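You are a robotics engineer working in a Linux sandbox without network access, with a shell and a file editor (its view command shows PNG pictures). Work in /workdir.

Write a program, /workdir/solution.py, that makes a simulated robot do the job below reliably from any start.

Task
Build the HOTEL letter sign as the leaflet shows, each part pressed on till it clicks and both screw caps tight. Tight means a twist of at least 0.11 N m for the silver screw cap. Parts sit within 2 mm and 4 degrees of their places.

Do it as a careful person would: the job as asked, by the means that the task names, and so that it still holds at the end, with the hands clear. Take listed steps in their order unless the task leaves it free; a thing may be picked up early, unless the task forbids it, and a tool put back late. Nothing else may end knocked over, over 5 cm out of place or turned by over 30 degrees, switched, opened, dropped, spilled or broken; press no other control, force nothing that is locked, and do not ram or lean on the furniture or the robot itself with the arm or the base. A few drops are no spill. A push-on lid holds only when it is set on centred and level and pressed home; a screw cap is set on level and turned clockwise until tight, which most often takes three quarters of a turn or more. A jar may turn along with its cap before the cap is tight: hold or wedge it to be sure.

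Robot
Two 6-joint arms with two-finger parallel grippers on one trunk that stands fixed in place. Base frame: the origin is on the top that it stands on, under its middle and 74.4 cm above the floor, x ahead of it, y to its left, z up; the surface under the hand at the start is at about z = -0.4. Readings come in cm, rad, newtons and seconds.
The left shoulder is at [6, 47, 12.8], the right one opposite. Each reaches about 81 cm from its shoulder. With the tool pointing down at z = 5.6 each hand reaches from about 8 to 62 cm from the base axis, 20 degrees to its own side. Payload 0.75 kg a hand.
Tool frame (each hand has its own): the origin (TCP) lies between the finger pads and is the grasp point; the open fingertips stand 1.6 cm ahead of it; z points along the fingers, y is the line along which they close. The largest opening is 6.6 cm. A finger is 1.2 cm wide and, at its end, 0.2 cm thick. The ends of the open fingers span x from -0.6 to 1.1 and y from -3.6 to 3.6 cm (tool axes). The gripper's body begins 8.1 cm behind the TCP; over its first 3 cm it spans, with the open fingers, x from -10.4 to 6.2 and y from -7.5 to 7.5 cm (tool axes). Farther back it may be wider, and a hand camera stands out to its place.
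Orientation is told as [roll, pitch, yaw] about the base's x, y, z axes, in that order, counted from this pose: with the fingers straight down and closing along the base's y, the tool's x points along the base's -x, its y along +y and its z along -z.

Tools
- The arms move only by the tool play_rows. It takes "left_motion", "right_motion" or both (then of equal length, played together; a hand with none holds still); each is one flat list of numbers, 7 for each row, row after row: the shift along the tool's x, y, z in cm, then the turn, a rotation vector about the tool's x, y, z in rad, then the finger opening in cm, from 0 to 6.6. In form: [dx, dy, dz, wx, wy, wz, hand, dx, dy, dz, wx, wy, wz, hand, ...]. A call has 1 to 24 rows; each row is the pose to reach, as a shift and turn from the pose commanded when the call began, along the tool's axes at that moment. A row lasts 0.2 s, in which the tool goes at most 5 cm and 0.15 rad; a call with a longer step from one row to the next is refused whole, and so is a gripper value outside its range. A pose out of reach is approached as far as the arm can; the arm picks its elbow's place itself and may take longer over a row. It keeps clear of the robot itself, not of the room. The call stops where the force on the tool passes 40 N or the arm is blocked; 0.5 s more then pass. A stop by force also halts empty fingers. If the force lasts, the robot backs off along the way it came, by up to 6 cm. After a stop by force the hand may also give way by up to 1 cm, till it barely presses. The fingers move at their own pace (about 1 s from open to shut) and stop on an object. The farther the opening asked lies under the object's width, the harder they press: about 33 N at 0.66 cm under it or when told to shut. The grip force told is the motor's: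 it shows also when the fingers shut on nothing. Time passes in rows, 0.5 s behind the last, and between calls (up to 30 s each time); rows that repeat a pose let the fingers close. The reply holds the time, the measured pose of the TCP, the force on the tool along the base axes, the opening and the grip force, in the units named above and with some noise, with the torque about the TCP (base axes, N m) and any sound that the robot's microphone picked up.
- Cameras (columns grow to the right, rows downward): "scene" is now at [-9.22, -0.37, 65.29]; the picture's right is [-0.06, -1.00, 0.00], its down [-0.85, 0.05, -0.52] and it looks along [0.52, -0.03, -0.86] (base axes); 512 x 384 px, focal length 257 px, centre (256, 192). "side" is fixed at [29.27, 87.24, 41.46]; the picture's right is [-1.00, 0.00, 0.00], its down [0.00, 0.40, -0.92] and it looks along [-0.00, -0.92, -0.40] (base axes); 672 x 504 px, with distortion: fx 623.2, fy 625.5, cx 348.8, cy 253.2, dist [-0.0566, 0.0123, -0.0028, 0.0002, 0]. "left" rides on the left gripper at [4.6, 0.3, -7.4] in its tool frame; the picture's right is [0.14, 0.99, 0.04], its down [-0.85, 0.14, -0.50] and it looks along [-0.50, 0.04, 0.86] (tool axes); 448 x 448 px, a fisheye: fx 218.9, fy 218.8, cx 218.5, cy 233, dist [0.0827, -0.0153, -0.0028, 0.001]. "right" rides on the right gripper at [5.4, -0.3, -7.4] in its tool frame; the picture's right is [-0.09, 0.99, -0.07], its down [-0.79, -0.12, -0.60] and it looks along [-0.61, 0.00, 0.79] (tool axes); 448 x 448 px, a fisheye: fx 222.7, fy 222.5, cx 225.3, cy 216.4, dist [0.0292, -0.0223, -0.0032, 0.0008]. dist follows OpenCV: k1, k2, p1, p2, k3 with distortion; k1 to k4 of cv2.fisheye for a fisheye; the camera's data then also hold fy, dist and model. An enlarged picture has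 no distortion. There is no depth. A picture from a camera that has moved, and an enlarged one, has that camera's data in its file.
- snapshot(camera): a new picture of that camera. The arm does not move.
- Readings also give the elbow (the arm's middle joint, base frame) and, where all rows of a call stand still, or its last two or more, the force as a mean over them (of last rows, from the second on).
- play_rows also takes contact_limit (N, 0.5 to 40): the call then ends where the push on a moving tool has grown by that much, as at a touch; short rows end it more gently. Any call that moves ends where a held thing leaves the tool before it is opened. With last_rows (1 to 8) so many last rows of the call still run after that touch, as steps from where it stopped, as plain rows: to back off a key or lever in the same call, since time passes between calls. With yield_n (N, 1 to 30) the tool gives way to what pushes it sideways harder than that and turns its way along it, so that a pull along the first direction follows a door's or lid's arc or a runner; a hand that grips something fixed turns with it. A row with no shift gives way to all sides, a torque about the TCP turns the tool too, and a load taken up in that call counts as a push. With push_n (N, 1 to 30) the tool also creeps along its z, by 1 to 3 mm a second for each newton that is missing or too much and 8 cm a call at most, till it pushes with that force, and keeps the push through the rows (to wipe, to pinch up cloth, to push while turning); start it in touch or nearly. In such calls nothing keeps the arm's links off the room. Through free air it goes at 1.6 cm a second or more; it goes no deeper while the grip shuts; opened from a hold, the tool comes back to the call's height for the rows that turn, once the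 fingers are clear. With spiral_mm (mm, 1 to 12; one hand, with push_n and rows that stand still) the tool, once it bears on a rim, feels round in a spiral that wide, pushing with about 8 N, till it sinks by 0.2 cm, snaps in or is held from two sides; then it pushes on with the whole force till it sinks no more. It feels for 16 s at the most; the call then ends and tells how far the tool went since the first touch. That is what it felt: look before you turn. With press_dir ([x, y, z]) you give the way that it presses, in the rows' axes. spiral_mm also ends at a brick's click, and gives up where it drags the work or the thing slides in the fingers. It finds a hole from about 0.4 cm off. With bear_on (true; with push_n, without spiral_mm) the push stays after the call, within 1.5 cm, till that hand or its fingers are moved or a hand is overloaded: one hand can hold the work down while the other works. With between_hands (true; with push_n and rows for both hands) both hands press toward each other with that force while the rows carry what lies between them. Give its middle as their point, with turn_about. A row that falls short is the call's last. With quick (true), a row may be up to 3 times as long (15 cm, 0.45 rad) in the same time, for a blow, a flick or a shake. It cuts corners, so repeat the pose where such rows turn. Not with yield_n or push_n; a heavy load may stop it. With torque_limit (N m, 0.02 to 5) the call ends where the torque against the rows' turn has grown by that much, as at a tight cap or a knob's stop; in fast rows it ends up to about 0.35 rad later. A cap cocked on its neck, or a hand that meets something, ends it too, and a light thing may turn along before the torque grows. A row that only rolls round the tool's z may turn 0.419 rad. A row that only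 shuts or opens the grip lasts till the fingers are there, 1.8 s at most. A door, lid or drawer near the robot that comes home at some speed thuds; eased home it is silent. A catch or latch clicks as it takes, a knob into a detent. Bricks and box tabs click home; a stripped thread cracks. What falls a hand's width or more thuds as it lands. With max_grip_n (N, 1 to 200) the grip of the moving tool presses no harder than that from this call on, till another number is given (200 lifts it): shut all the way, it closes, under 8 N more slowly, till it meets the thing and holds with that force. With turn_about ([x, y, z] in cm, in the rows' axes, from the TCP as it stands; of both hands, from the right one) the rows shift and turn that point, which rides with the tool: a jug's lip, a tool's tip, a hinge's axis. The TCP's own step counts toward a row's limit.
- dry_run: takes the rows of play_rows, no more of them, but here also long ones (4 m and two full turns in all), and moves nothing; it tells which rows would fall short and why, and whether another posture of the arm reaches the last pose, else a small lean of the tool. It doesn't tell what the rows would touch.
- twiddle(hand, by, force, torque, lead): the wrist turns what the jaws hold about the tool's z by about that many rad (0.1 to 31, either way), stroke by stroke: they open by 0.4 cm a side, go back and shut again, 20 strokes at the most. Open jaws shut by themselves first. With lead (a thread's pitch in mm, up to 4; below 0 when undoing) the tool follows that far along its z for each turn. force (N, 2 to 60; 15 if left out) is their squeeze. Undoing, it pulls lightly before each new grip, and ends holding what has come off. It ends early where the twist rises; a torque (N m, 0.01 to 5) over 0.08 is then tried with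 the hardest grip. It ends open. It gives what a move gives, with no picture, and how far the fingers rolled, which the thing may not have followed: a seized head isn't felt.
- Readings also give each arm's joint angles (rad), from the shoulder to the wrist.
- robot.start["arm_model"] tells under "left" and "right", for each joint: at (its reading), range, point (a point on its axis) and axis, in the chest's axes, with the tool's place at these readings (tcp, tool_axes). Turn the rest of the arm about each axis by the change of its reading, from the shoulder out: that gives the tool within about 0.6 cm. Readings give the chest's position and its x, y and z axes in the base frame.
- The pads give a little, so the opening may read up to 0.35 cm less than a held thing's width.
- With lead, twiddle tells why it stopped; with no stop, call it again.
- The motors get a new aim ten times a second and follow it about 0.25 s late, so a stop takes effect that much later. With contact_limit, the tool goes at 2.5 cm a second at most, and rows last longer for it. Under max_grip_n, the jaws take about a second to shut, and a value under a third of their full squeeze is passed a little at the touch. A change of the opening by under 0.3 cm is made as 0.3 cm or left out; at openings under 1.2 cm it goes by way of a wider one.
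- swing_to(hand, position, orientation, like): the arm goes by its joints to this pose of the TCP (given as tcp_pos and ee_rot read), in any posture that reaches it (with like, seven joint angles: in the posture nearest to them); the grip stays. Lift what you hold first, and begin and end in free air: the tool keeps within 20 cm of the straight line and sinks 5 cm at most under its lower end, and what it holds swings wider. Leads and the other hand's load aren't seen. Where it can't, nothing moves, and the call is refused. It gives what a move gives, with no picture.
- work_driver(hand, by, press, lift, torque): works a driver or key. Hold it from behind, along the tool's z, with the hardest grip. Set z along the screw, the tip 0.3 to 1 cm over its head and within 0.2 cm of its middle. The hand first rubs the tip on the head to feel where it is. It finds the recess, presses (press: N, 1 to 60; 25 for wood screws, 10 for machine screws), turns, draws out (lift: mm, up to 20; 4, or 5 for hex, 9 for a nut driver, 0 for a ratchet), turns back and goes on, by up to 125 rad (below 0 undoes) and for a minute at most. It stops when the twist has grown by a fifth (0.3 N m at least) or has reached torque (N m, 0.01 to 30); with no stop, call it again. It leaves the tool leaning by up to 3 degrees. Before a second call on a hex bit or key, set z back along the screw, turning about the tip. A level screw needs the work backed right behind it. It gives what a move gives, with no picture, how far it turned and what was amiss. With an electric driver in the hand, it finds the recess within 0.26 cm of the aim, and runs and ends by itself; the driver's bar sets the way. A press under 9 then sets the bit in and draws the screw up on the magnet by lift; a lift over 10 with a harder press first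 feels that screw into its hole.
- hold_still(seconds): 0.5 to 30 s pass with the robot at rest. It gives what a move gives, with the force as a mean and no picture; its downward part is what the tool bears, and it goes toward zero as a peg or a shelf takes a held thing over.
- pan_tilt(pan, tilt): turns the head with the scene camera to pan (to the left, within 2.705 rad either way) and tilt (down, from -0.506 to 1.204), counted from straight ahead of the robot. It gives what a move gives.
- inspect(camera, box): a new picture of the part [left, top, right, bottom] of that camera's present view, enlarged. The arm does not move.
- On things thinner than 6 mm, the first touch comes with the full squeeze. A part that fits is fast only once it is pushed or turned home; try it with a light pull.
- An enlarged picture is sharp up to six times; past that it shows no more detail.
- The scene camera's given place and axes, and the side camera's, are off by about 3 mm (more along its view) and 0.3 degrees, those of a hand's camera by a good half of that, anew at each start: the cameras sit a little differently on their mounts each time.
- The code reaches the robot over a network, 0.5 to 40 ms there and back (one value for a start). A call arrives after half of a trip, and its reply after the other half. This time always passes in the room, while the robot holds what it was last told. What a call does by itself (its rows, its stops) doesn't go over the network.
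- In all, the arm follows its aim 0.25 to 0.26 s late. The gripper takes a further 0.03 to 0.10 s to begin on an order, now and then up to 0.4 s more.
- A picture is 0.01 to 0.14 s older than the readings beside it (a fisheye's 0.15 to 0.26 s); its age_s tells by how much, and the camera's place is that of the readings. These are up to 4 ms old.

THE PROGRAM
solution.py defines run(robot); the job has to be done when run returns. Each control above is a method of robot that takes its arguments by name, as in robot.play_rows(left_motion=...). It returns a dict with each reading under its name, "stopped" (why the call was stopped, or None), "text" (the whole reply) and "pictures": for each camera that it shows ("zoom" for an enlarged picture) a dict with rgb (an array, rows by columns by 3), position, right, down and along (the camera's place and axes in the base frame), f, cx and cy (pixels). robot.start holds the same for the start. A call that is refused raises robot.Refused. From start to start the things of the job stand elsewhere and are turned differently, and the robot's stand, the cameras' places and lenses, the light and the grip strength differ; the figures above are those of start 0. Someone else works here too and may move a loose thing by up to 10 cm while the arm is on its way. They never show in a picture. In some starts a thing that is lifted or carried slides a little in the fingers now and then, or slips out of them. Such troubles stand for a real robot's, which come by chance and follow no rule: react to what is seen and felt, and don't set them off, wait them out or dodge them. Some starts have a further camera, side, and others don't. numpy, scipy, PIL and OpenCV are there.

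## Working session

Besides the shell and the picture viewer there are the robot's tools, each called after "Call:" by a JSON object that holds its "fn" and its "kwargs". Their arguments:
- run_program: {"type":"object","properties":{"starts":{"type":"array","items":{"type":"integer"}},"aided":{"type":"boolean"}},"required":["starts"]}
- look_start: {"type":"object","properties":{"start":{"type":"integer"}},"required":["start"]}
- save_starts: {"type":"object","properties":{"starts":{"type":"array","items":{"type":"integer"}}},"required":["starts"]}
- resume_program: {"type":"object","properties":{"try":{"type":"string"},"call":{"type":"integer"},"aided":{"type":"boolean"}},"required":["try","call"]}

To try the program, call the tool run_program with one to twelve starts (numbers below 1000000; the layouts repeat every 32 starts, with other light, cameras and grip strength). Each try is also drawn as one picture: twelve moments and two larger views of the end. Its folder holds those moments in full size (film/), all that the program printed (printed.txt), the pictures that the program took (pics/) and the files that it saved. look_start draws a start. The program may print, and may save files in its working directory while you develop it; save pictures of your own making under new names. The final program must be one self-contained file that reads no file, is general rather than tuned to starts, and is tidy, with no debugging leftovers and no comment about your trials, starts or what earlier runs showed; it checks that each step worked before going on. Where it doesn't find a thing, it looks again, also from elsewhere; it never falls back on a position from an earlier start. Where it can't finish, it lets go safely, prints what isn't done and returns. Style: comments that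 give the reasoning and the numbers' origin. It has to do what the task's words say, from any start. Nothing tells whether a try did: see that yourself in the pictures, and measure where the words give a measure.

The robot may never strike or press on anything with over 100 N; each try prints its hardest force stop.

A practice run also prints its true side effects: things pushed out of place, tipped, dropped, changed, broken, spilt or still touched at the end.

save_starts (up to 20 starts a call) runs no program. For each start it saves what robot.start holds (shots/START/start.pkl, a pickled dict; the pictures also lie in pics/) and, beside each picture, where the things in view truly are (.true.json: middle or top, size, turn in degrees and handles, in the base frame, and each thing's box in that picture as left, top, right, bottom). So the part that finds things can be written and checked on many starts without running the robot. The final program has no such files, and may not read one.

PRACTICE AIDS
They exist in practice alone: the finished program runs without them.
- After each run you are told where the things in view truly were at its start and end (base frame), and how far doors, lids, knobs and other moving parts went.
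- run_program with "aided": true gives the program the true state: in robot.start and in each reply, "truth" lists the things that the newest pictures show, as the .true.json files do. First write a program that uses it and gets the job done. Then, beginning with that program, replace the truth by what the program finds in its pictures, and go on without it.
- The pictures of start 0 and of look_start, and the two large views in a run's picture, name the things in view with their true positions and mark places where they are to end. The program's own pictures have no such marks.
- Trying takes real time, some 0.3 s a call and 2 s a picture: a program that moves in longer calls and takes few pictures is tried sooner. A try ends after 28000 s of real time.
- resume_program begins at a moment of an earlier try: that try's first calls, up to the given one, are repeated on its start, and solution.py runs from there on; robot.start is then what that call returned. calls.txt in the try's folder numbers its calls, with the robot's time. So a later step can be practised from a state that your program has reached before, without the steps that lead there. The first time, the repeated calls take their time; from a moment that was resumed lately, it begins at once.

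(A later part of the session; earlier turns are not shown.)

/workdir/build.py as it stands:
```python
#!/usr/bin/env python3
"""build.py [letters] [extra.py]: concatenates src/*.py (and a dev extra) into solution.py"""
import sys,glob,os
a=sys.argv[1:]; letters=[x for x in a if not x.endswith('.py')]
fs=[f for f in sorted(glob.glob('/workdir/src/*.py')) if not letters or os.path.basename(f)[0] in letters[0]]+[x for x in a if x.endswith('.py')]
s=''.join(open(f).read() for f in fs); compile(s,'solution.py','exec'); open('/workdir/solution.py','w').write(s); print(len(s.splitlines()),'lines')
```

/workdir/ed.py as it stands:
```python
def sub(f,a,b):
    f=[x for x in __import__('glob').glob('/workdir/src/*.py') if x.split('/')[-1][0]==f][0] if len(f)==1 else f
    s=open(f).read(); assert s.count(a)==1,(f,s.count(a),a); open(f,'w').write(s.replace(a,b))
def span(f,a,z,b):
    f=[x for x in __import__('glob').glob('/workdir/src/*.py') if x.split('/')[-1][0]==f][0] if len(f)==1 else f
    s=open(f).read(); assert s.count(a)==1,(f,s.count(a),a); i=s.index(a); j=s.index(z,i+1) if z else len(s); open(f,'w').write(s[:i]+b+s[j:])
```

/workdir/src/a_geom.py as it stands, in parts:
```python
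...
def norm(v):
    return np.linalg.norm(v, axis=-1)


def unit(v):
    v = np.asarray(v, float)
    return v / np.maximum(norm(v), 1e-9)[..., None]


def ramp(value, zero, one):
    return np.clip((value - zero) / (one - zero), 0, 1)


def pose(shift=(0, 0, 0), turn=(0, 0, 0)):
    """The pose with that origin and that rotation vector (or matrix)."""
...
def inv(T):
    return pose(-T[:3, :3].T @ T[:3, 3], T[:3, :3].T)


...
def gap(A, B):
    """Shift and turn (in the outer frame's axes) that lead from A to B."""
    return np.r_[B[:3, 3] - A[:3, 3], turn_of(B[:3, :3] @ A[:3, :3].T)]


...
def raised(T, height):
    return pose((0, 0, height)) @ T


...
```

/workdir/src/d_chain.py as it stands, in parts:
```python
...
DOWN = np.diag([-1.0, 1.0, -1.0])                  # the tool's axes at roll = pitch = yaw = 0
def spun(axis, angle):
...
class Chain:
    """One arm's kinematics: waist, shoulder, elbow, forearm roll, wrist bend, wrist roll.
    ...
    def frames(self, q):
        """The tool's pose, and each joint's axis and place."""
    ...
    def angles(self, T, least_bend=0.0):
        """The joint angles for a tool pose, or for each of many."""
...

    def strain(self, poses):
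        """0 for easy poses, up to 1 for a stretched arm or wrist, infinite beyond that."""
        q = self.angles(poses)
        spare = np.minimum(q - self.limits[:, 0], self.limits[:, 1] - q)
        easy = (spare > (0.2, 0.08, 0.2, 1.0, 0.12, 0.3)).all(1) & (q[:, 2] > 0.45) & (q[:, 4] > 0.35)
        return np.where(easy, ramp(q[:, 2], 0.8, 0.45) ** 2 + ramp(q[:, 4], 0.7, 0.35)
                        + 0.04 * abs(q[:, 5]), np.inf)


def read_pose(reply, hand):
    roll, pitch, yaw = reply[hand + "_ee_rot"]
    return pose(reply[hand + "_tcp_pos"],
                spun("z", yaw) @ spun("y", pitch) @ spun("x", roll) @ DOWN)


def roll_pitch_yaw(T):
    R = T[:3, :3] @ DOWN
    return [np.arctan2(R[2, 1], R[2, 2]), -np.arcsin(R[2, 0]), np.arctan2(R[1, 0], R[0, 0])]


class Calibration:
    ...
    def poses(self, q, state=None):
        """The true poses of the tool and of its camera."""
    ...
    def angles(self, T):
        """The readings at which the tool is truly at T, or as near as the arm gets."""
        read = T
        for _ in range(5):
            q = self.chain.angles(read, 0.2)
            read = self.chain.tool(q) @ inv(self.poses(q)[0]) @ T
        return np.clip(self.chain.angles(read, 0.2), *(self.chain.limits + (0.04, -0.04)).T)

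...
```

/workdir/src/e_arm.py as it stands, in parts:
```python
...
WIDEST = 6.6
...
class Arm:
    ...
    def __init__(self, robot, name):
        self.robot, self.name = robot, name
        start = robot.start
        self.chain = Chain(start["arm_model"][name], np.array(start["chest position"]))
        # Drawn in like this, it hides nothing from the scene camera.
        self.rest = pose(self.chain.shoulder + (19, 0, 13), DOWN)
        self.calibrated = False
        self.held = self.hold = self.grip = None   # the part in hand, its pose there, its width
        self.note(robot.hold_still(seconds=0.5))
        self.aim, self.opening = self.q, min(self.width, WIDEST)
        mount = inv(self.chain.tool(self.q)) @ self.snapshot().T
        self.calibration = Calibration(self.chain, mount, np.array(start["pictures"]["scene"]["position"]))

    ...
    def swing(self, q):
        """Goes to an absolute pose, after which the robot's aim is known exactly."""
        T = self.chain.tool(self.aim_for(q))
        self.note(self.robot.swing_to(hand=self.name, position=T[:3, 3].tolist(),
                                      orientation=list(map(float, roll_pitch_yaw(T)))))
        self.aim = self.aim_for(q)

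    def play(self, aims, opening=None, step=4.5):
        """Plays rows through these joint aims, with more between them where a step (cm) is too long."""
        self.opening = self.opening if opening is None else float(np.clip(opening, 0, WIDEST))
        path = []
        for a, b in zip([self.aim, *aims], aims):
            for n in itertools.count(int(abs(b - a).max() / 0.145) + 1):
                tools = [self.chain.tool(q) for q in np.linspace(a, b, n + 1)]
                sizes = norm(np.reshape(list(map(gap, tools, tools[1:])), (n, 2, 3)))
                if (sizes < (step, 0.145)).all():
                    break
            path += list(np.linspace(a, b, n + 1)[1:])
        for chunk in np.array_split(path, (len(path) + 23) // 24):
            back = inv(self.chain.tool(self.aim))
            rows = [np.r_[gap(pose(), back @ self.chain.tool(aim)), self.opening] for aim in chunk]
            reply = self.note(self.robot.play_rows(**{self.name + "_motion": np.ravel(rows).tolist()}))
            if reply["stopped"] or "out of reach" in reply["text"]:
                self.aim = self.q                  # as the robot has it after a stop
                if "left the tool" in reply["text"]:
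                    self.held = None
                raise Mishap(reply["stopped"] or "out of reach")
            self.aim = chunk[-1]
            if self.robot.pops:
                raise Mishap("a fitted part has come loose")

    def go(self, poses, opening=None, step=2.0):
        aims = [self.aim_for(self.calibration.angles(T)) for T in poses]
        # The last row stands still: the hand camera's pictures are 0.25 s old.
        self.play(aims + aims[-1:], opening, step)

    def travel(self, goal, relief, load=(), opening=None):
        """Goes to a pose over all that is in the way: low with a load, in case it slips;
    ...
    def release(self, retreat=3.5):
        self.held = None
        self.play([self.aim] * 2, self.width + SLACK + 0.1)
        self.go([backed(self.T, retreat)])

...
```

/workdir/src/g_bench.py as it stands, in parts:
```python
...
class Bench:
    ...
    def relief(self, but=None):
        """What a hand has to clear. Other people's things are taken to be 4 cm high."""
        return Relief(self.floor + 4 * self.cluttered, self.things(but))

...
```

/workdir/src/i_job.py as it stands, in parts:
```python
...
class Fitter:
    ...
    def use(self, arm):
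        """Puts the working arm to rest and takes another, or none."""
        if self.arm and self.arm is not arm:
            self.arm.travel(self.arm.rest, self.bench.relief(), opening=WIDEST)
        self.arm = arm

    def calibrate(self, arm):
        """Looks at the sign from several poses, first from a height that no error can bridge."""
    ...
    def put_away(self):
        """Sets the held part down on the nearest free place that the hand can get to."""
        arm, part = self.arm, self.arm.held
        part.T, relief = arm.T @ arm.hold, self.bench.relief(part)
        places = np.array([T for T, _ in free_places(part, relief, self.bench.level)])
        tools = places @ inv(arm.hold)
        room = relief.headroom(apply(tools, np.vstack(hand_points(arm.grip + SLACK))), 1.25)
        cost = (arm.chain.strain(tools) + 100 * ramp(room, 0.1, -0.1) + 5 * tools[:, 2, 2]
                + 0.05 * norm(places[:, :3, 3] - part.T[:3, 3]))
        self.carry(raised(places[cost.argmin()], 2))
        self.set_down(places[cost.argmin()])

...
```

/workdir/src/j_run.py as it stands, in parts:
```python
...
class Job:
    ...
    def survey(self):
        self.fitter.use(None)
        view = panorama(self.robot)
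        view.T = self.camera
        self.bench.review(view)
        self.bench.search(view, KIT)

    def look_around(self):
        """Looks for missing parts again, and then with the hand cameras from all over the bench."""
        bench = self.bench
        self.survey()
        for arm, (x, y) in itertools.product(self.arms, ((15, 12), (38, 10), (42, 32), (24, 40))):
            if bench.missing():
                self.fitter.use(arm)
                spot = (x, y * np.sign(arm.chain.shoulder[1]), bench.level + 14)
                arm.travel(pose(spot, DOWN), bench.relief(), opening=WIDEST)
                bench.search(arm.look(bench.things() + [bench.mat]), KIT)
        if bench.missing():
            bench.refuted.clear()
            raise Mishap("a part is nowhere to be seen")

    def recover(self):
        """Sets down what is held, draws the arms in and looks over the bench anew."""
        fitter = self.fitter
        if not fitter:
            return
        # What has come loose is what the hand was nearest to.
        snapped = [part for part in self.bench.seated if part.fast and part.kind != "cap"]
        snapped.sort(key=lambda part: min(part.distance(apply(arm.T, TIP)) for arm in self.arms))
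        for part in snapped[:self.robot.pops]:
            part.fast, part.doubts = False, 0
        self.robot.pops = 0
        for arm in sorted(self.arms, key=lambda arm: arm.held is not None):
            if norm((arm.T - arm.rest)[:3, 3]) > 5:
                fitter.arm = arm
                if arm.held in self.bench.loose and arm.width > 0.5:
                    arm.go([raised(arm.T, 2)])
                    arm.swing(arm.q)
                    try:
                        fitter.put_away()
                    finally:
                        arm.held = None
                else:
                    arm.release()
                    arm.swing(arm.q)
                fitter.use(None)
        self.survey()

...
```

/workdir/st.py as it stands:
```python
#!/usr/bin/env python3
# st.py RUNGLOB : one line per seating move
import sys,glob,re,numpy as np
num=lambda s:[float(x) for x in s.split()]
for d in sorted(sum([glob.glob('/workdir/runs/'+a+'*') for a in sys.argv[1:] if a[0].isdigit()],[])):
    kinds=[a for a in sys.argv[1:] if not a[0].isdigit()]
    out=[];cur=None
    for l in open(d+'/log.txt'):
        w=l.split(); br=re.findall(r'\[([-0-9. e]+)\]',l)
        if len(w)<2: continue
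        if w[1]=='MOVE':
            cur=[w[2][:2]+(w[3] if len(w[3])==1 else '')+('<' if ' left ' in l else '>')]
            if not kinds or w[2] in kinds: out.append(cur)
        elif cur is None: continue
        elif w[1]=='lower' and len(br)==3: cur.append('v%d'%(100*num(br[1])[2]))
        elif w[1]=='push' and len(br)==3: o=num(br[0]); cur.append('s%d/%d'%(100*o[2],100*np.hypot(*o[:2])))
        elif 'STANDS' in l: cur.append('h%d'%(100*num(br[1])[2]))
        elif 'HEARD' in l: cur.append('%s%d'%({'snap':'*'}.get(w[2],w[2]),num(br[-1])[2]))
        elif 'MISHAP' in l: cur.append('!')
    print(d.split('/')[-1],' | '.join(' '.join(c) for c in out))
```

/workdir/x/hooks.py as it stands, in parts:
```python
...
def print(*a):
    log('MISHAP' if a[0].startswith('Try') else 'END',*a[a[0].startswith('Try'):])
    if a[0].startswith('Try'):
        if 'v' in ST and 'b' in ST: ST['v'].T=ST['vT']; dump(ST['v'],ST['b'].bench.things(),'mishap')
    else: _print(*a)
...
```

View /workdir/runs/022_start38/film.png

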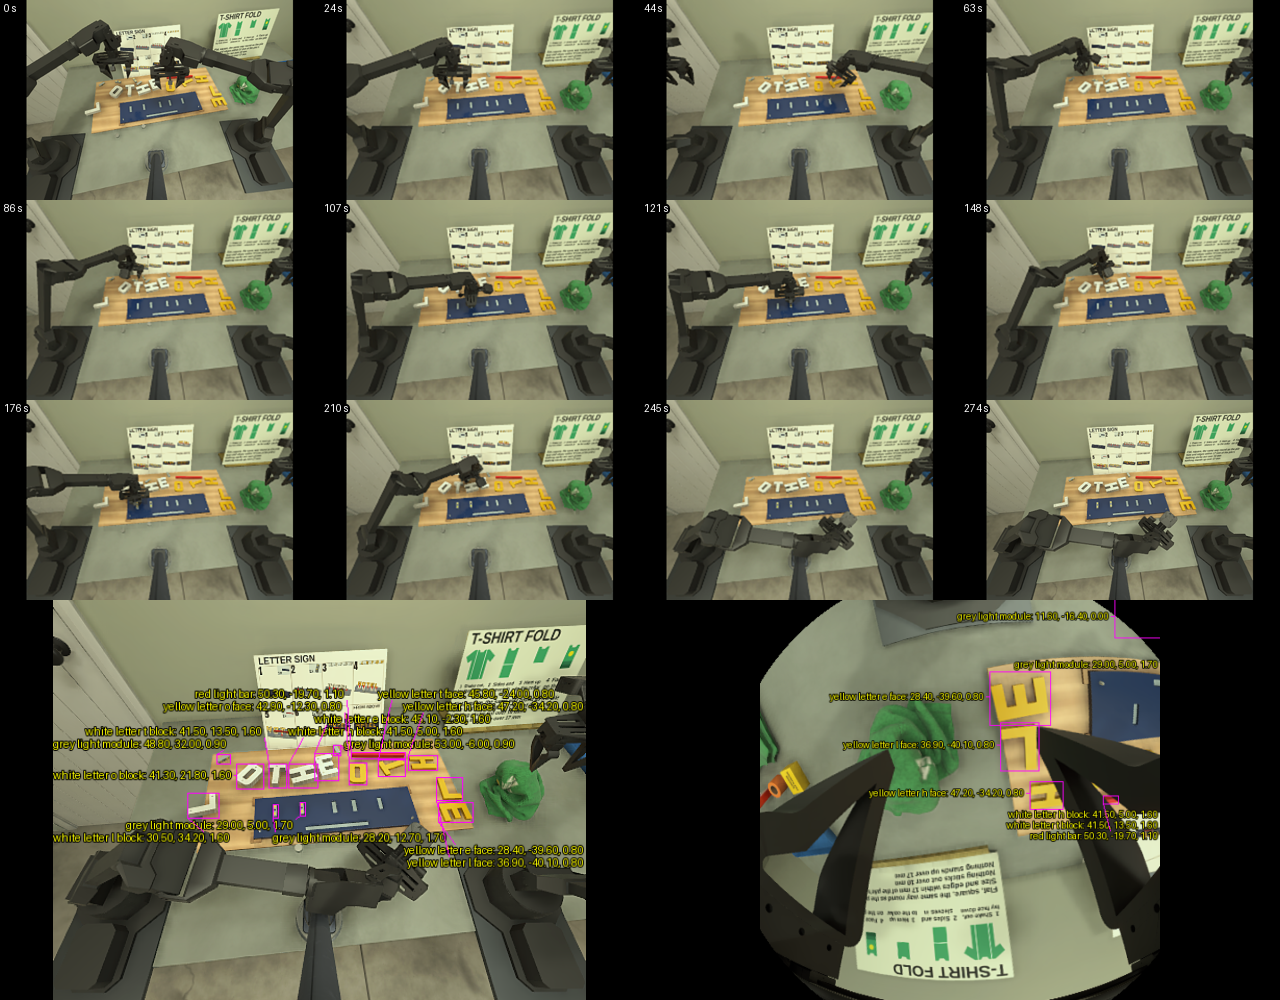

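```bash
cd /workdir && grep -n ' 22[0-9]\.' runs/022_start38/calls.txt; cat > x/probe.py <<'EOF'

def run(robot):
    np.set_printoptions(precision=2,suppress=True,linewidth=200)
    print(robot.start['text'][:420])
    c=Chain(robot.start["arm_model"]['left'], np.array(robot.start["chest position"])) if 'arm_model' in robot.start else None
    T=read_pose(robot.start,'left'); q=c.angles(T); print(q,c.frames(q)[2][[2,4]],T[:3,3])
    R=pose(c.shoulder+(19,0,13),DOWN)
    for goal in (R,raised(T,6),pose((10,0,6))@T,R):
        try:
            r=robot.swing_to(hand='left',position=goal[:3,3].tolist(),orientation=list(map(float,roll_pitch_yaw(goal)))); print(r['text'][:200],r['left_tcp_pos'])
            if goal is R: break
        except robot.Refused as e: print('REF',e)
    S=pose((25,10,10),DOWN); robot.swing_to(hand='left',position=S[:3,3].tolist(),orientation=[0,0,0])
    for y in (25,15,5,-8):
      for yaw in (0,-1.57,-3):
        out=''
        for x in (8,10,12,14,16):
            G=pose((x,y,2),spun('z',yaw)@DOWN)
            t=robot.dry_run(left_motion=np.r_[gap(pose(),inv(S)@G),6].tolist())['text']; out+=' %d'%len(t)
            if len(t)>150: last=t
        print(y,yaw,out)
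    print(last[:500])
EOF
./build.py abcde x/probe.py
```

```text
129:129 221.0 s play_rows
130:130 223.3 s play_rows
131:131 224.5 s play_rows
132:132 225.2 s swing_to
133:133 226.2 s play_rows
134:134 227.4 s play_rows
135:135 228.1 s play_rows
136:136 229.3 s play_rows
1050 lines
```

Call:
{"fn": "resume_program", "kwargs": {"try": "022_start38", "call": 130}}

```text
start 38: the program ran to its end; ended at 228 s after 62 calls; force stops 0; side effects: module e is still touched; picture: runs/023_start38/film.png
truly, at the start (base frame, cm): grey light module middle [48.8, 32.0, 0.9], turned -147.0 degrees; grey light module middle [49.8, 21.6, 1.0], turned 167.0 degrees; grey light module middle [50.1, 10.6, 1.0], turned -61.0 degrees; grey light module middle [47.4, 7.7, 0.9], turned -147.0 degrees; grey light module middle [53.0, -6.0, 0.9], turned 121.0 degrees; white letter h block middle [41.5, 5.1, 1.6], turned -162.0 degrees; white letter o block middle [41.3, 21.9, 1.6], turned -124.0 degrees; white letter t block middle [41.5, 13.5, 1.6], turned -91.0 degrees; white letter e block middle [45.1, -2.3, 1.6], turned -72.0 degrees; white letter l block middle [30.5, 34.2, 1.6], turned 14.0 degrees; yellow letter h face middle [47.2, -34.2, 0.8], turned -179.0 degrees; yellow letter o face middle [42.9, -12.3, 0.8], turned 88.0 degrees; yellow letter t face middle [45.8, -24.0, 0.8], turned 22.0 degrees; yellow letter e face middle [28.4, -39.5, 0.8], turned -174.0 degrees; yellow letter l face middle [36.9, -40.1, 0.8], turned -89.0 degrees; red light bar middle [50.3, -19.7, 1.1], turned 89.0 degrees
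truly, at the end (base frame, cm): grey light module middle [48.8, 32.0, 0.9], turned -147.0 degrees; grey light module middle [29.0, 5.0, 1.7], turned -84.0 degrees; grey light module middle [28.2, 12.7, 1.7], turned 95.0 degrees; grey light module middle [24.3, 10.9, 7.4], turned -177.0 degrees; grey light module middle [53.0, -6.0, 0.9], turned 121.0 degrees; white letter h block middle [41.5, 5.0, 1.6], turned -162.0 degrees; white letter o block middle [41.3, 21.8, 1.6], turned -124.0 degrees; white letter t block middle [41.5, 13.5, 1.6], turned -90.0 degrees; white letter e block middle [45.1, -2.3, 1.6], turned -72.0 degrees; white letter l block middle [30.5, 34.2, 1.6], turned 14.0 degrees; yellow letter h face middle [47.2, -34.2, 0.8], turned -179.0 degrees; yellow letter o face middle [42.9, -12.3, 0.8], turned 88.0 degrees; yellow letter t face middle [45.8, -24.0, 0.8], turned 22.0 degrees; yellow letter e face middle [28.4, -39.6, 0.8], turned -174.0 degrees; yellow letter l face middle [36.9, -40.1, 0.8], turned -89.0 degrees; red light bar middle [50.3, -19.7, 1.1], turned 89.0 degrees
t: 223.3
left_tcp_pos: [11.91, -19.58, 8.71]
left_ee_rot: [0.078, -0.866, -0.892]
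left_contact_force: [-0.7, -2.0, 0.1]
left_ft_torque: [0.04, -0.02, 0.01]
left_gripper_width: 3.84
left_grasp_force: 32.9
left_joint angles: [1.656, 0.86, 0.0, 0.92, -0.831, 0.908, 1.178]
left_elbow: [3.7, 20.5, 27.89]
left hand out of reach, approached as far as the arm can: row 9 (row 9: the arm would meet the robot's body; short by 2
[-1.66  1.06  0.73  0.83  0.9  -1.18] [[ 3.7  20.48 27.9 ]
 [ 1.17 -8.75 21.61]] [ 11.91 -19.58   8.71]
t: 225.9
left_tcp_pos: [25.18, 46.96, 25.61]
left_ee_rot: [0.003, 0.007, -0.004]
left_contact_force: [1.7, -0.1, 1.3]
left_ft_torque: [0.04, -0.02, 0.02]
left_gripper_width: 3.84
left_grasp_force: 33. [25.18, 46.96, 25.61]
25 0  21 21 21 21 21
25 -1.57  21 21 21 21 21
25 -3  21 21 21 21 21
15 0  21 21 21 21 21
15 -1.57  21 21 21 21 21
15 -3  21 21 21 21 21
5 0  21 21 21 21 21
5 -1.57  21 21 21 21 21
5 -3  238 238 21 21 21
-8 0  21 21 21 21 21
-8 -1.57  21 21 21 21 21
-8 -3  21 21 21 21 21
left hand would fall short: row 1 (row 1: the arm would meet the robot's body; short by 1.1 cm and 0.192 rad; no clear posture reaches the last pose from here; it does with the tool turned by [-0.157, -0.209, 0.0] rad about the base axes)
```

```bash
cd /workdir && ./seg 022_start41 1290 1335; echo; ./seg 022_start56 1025 1065; echo; ./seg 022_start40 1160 1235; cat crop; ./crop 022_start41 106 108 $(./seg 022_start41 1305 1309 STANDS | sed -E 's/.*#([0-9]+).*/\1/')
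```

```text
1292 lower [.22 -.53 .82 -.02 -.13 -0] [.24 -.56 .54 -.03 -.13 -0] [-1.4 -1.8 10.4]
1294 push 2 [-.2 -.65 .26 -.03 -.11 -.01] [24.2 .89 2.19] [4.2 .6 8.6]
1296 push 2 [-.21 -.64 .25 -.03 -.1 -.01] [24.2 .89 2.18] [2.1 -5.7 10.7]
1298 push 2 [-.1 -.14 .12 -.01 -.11 -.01] [24.33 1.39 2.1] [2.5 -4.3 7.2]
1299 push 2 [-.1 -.1 .1 -.01 -.11 -.01] [24.33 1.43 2.08] [1.2 -6.5 9.7]
1301 push 2 [-.11 -.09 .09 -.01 -.11 -.01] [24.33 1.44 2.07] [-.3 -12.2 8.4]
1303 lower [-.08 -.11 .12 -.01 -.11 -.01] [-.08 -.06 0 -.01 -.11 -.01] [-1 -4.9 8.7]
1308 #146 look .93/590 [-.06 -.01 .03] STANDS .98 [-.05 0 .37 -.02 -.01 -0]
1308 MISHAP the part isn't in its seat
1316 #147 SURVEY missing [] scale .957 [28.83 -.87 1.49]
1322 #148 look .93/705 [-0 .05 -.06] STANDS .90 [-.06 0 -.22 .02 0 0]
1327 lower [-2.1 -6 10.4]
1328 HEARD snap None [-.7 -2.9 18.7]
1328 push 18 [24.24 -.74 2.64] [-.7 -2.9 18.7]
1330 push 0 [24.25 -.84 2.67] [-.5 -2.7 -1.4]
1331 MOVE cap left [29.39 26.12 1.12] -> [25.62 20.16 2.21] seat lean 0 0 w 2.10 cost .1 wall 1381

1025 push 1 [.16 .35 .07 .01 .11 -0] [24.2 -7.74 1.88] [3.2 .1 2.8]
1027 push 1 [.15 .32 -.04 .01 .11 -0] [24.22 -7.71 1.77] [.9 8.9 2.3]
1030 lower [.13 .33 -.2 .01 .11 -0] [.14 .26 -.21 .01 .11 -0] [-.4 4.1 6.4]
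1034 #115 look .94/762 [-.05 .02 -.03] STANDS .95 [-.02 .08 .05 -.03 -0 0]
1041 lower [-1.5 5 6.2]
1042 push 18 [24.24 -5.25 2.61] [0 -5.2 20]
1043 push 24 [24.24 -5.24 2.6] [-2.7 1.5 23.1]
1045 push 29 [24.24 -5.24 2.6] [-3.4 1.9 27.8]
1046 HEARD None stopped in row 4 (left hand): the force on the tool passed its limit at 41 N (the readings are from after the stop); th
1046 MISHAP stopped in row 4 (left hand): the force on the tool passed its limit at 41 N (the readings are from after the stop); the co
1055 #116 SURVEY missing [] scale .927 [28.63 -5.06 1.51]
1061 #117 look .92/888 [-.06 -.03 -.03] STANDS .93 [.01 -.1 -.13 -.01 -0 -0]

1169 #122 look .89/555 [-.05 .04 -.05] STANDS .93 [-.07 -.03 -.01 .01 .01 -0]
1191 HEARD None stopped in row 4 (left hand): the held thing left the tool; the commanded pose is now the measured one [.6 -1.2 .8]
1191 MISHAP stopped in row 4 (left hand): the held thing left the tool; the commanded pose is now the measured one
1201 #123 SURVEY missing [] scale .971 [30.87 18.54 1.51]
1212 #124 look .89/255 [-.14 -.12 -.01] STANDS .91 [-.02 -.03 -.17 0 -.01 0]
1223 TWIST [0 -.04 -.06 .06 -.05 -.04 .02 .03 -.03 -.03 .28 .28] w 1.97
1225 #125 look .92/395 [-.02 -0 -.15] STANDS .89 [-.03 -.04 -.11 0 -0 -0]
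1231 END The sign is built.
#!/usr/bin/env python3
# crop RUN n n n ... : montage of the middles of dumped hand views
import sys,glob,cv2,numpy as np
sys.path.insert(0,'/workdir'); from mont import mont
ims=[]
for a in sys.argv[1:]:
    if '_' in a: d=a; continue
    f=glob.glob('/workdir/runs/%s/%03d*.jpg'%(d,int(a)))[0]; im=cv2.imread(f)[...,::-1]
    im=np.ascontiguousarray(im[170:630,220:680]); cv2.putText(im,f.split('/')[-1][:-4],(3,16),0,.6,(0,255,0),2); ims.append(im)
mont(ims,'/workdir/v/a.png',3 if len(ims)<7 else 4,1 if len(ims)<7 else .75)
```

View /workdir/v/a.png

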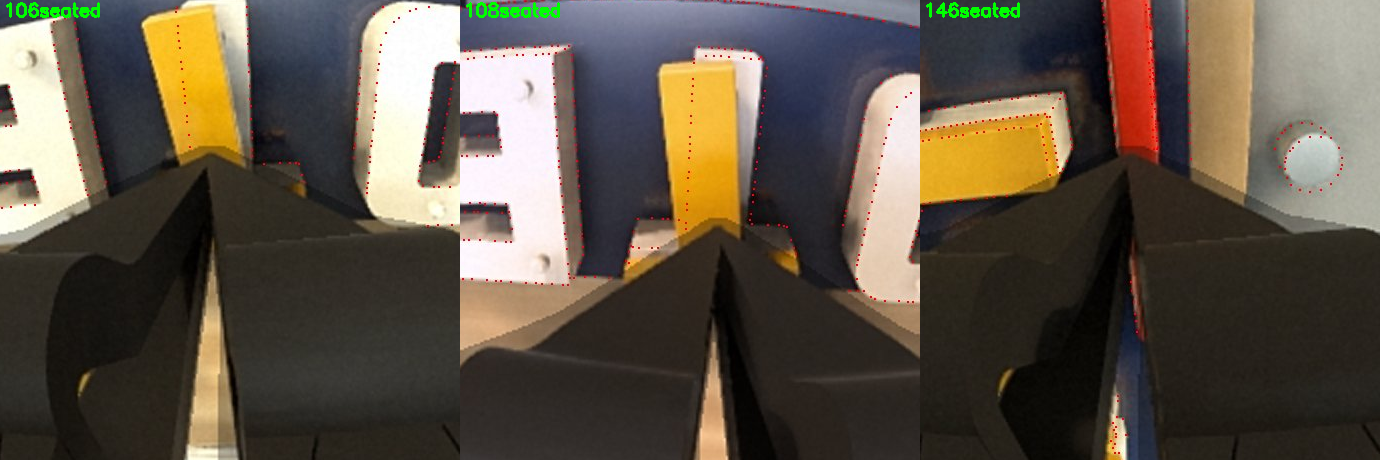

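```bash
cd /workdir && ./seg 022_start56 1061 1095; ./seg 022_start40 1040 1191 'TWIST|MOVE'; ./st.py 022 cap | cut -c1-200 | head -20; for s in 56 34 37 39 41 42; do ./lg 022_start$s 'TWIST|MOVE cap|END' | grep -B1 -E 'MOVE|END' | grep TWIST | cut -c1-100; done
```

```text
1061 #117 look .92/888 [-.06 -.03 -.03] STANDS .93 [.01 -.1 -.13 -.01 -0 -0]
1068 lower [-1.5 -1.8 3.5]
1069 push 18 [24.16 -5.21 2.65] [1.7 3.1 16.4]
1070 push 24 [24.15 -5.21 2.64] [1.3 2.1 24.1]
1072 push 29 [24.15 -5.22 2.64] [1.9 2.4 28.7]
1073 push 33 [24.15 -5.22 2.65] [1.5 .8 30.4]
1074 push 36 [24.15 -5.22 2.64] [1.1 2.5 35.5]
1075 push 0 [24.2 -5.42 2.69] [-.6 -3.1 -.4]
1076 MOVE bar right [24.19 -5.32 1.87] -> [34 0 8.43] stage lean 10 46 w 1.11 cost 7.1 wall 1096
1080 #118 look .92/1347 [.04 .05 .04] part .92 [-.01 -.15 -.06 .04 .01 -0] 
1087 #119 look .91/1099 [-.01 .08 -.05] took True .96 w 1.03 miss [-.01 -.15 -.12]
1092 #120 look .93/753 [.03 .08 -0] hold .89 [-.09 -.01 .02 0 .07 -0] w 1.03
1047 TWIST [-.04 -.09 0 -.02 .05 .14 .17 .22 .24 .25 .19 .27] w 2.01
1049 MOVE cap left [22.79 42.2 .28] -> [24.44 -1.96 2.23] seat lean 0 0 w 2.14 cost 1.1 wall 1104
1090 TWIST [.04 0 .03 -.01 .02 .01 .06 .06 .07 .06 .07 .06] w 2.01
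1124 TWIST [.07 .11 .07 .07 .06 .02 .05 .04 .08 .07 .03 .07] w 2.01
1158 TWIST [.05 .08 .03 .11 .09 .07 .1 .08 .08 .05 .08 .06] w 2.01
022_start34 ca< v59 s9/12 h16 h5 h4 h-3 h-5 | ca< | ca> | ca> v55 s5/10 h6 h6 h8 h12 h4 h13
022_start37 ca< v83 s21/9 h9 h-2 h-6 h-12 | ca< | ca> v57 s7/4 h7 h4 h1 h0 h-5
022_start38 
022_start39 ca< v43 s6/8 h19 h14 h6 h-4 h-2 h-9 | ca< | ca> v74 s19/3 h13 h12 h5 h-1 h-16
022_start40 ca< v71 s41/10 h5 h3 h-5 h-9 h-12 | ca< v55 s-12/10 h-4 h9 h-1 None0 ! h-17 h-11
022_start41 ca< v51 s24/14 h20 h8 h3 h-1 h-11 h-18 | ca> v50 s39/7 h8 h10 h10 h7 h-11
022_start42 ca< v56 s12/2 h6 h1 h-5 h-8 h-17 | ca< | ca> v26 s22/9 h17 h12 h-3 h-4 h-15
022_start56 ca> v67 s18/4 h0 h11 h-5 h11 h-4 h-3 | ca< v48 s11/11 h12 h10 h-1 h-8 h-10 h-10
1402 TWIST [.23 .19 .21 .01 -.05 -.05 .01 .02 -.04 0 0 .19] w 1.94
1603 TWIST [.18 .04 -.03 -.02 -.06 .01 -.03 0 -.09 .23 .16 .31] w 1.94
1307 TWIST [.01 .03 .11 .06 .09 .11 .02 .05 .06 .08 .22 .29] w 1.89
1523 TWIST [.22 .19 .01 -.01 -.07 -.03 -.03 -.03 .18 .22 .2 .32] w 1.92
1288 TWIST [.06 .05 .09 .1 .07 .08 .11 .09 .05 .28 .22 .34] w 2.07
1477 TWIST [.08 .05 .02 -.05 -.02 -.02 .03 .05 .05 .1 .29 .3] w 2.04
1177 TWIST [-.01 .04 .09 0 .04 .15 .21 .18 .27 .21 .22 .19] w 1.98
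1380 TWIST [.08 .09 .07 .06 .09 .07 .08 .06 .08 .06 .21 .33] w 2.01
1515 TWIST [.12 .28 .12 .04 .01 -.03 .01 -.01 -.03 .09 .24 .35] w 1.97
1679 TWIST [-.07 -.02 -.05 .03 .06 .02 .24 .26 .18 .28 .22 .34] w 1.97
1240 TWIST [0 0 -.02 .1 .09 .2 .18 .12 .31 .13 .34 .24] w 1.91
1425 TWIST [-.04 0 0 .07 .06 .16 .23 .14 .33 .16 .27 .23] w 1.91
```

```bash
cd /workdir && cat > p1.py <<'EOF'
from ed import *
span('d','    def strain(self, poses):','\n\ndef read_pose','''    def strain(self, poses):
        """0 for easy poses, up to 1 for a stretched arm or wrist or for one that passes
        near the head's pole (on the base's axis), infinite beyond that."""
        q, foot = self.angles(poses), self.shoulder[:2]
        way = poses[:, :2, 3] - self.links[2] * poses[:, :2, 2] - foot
        from_pole = norm(foot + unit(way) * np.clip(-unit(way) @ foot, 0, norm(way))[:, None])
        spare = np.minimum(q - self.limits[:, 0], self.limits[:, 1] - q)
        shares = np.array([ramp(q[:, 2], 0.8, 0.45) ** 2, ramp(q[:, 4], 0.7, 0.35), ramp(from_pole, 14, 7)])
        possible = (spare > (0.2, 0.08, 0.2, 1.0, 0.12, 0.3)).all(1) & (shares < 1).all(0)
        return np.where(possible, shares.sum(0) + 0.04 * abs(q[:, 5]), np.inf)
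''')
sub('e','''        self.calibrated = False
''','''        self.calibrated, self.stops = False, 0     # stops: since it last was at rest
''')
sub('e','''                self.aim = self.q                  # as the robot has it after a stop
''','''                self.aim = self.q                  # as the robot has it after a stop
                self.stops += 1
''')
sub('i','''            self.arm.travel(self.arm.rest, self.bench.relief(), opening=WIDEST)
        self.arm = arm
''','''            self.arm.travel(self.arm.rest, self.bench.relief(), opening=WIDEST)
            self.arm.stops = 0
        self.arm = arm
''')
span('j','            if norm((arm.T - arm.rest)[:3, 3]) > 5:','        self.survey()\n\n    def choose','''            if arm.held or norm((arm.T - arm.rest)[:3, 3]) > 5:
                fitter.arm = arm
                if arm.stops > 2:
                    # Its own way out is barred again and again, so the robot is to find one.
                    arm.stops = 0
                    arm.swing(arm.chain.angles(arm.rest))
                if arm.held in self.bench.loose and arm.width > 0.5:
                    arm.go([raised(arm.T, 2)])
                    arm.swing(arm.q)
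                    fitter.put_away()
                else:
                    arm.release()
                    arm.swing(arm.q)
                fitter.use(None)
''')
sub('i','''                + 0.05 * norm(places[:, :3, 3] - part.T[:3, 3]))
''','''                + 0.05 * norm(places[:, :3, 3] - part.T[:3, 3]) + np.random.rand(len(places)))
''')
sub('i','"""Sets the held part down on the nearest free place that the hand can get to."""','"""Sets the held part down on one of the nearest free places that the hand can get to."""')
EOF
python3 p1.py && ./build.py x/hooks.py; rm -rf src_022; cp -r src src_022
```

```text
2225 lines
```

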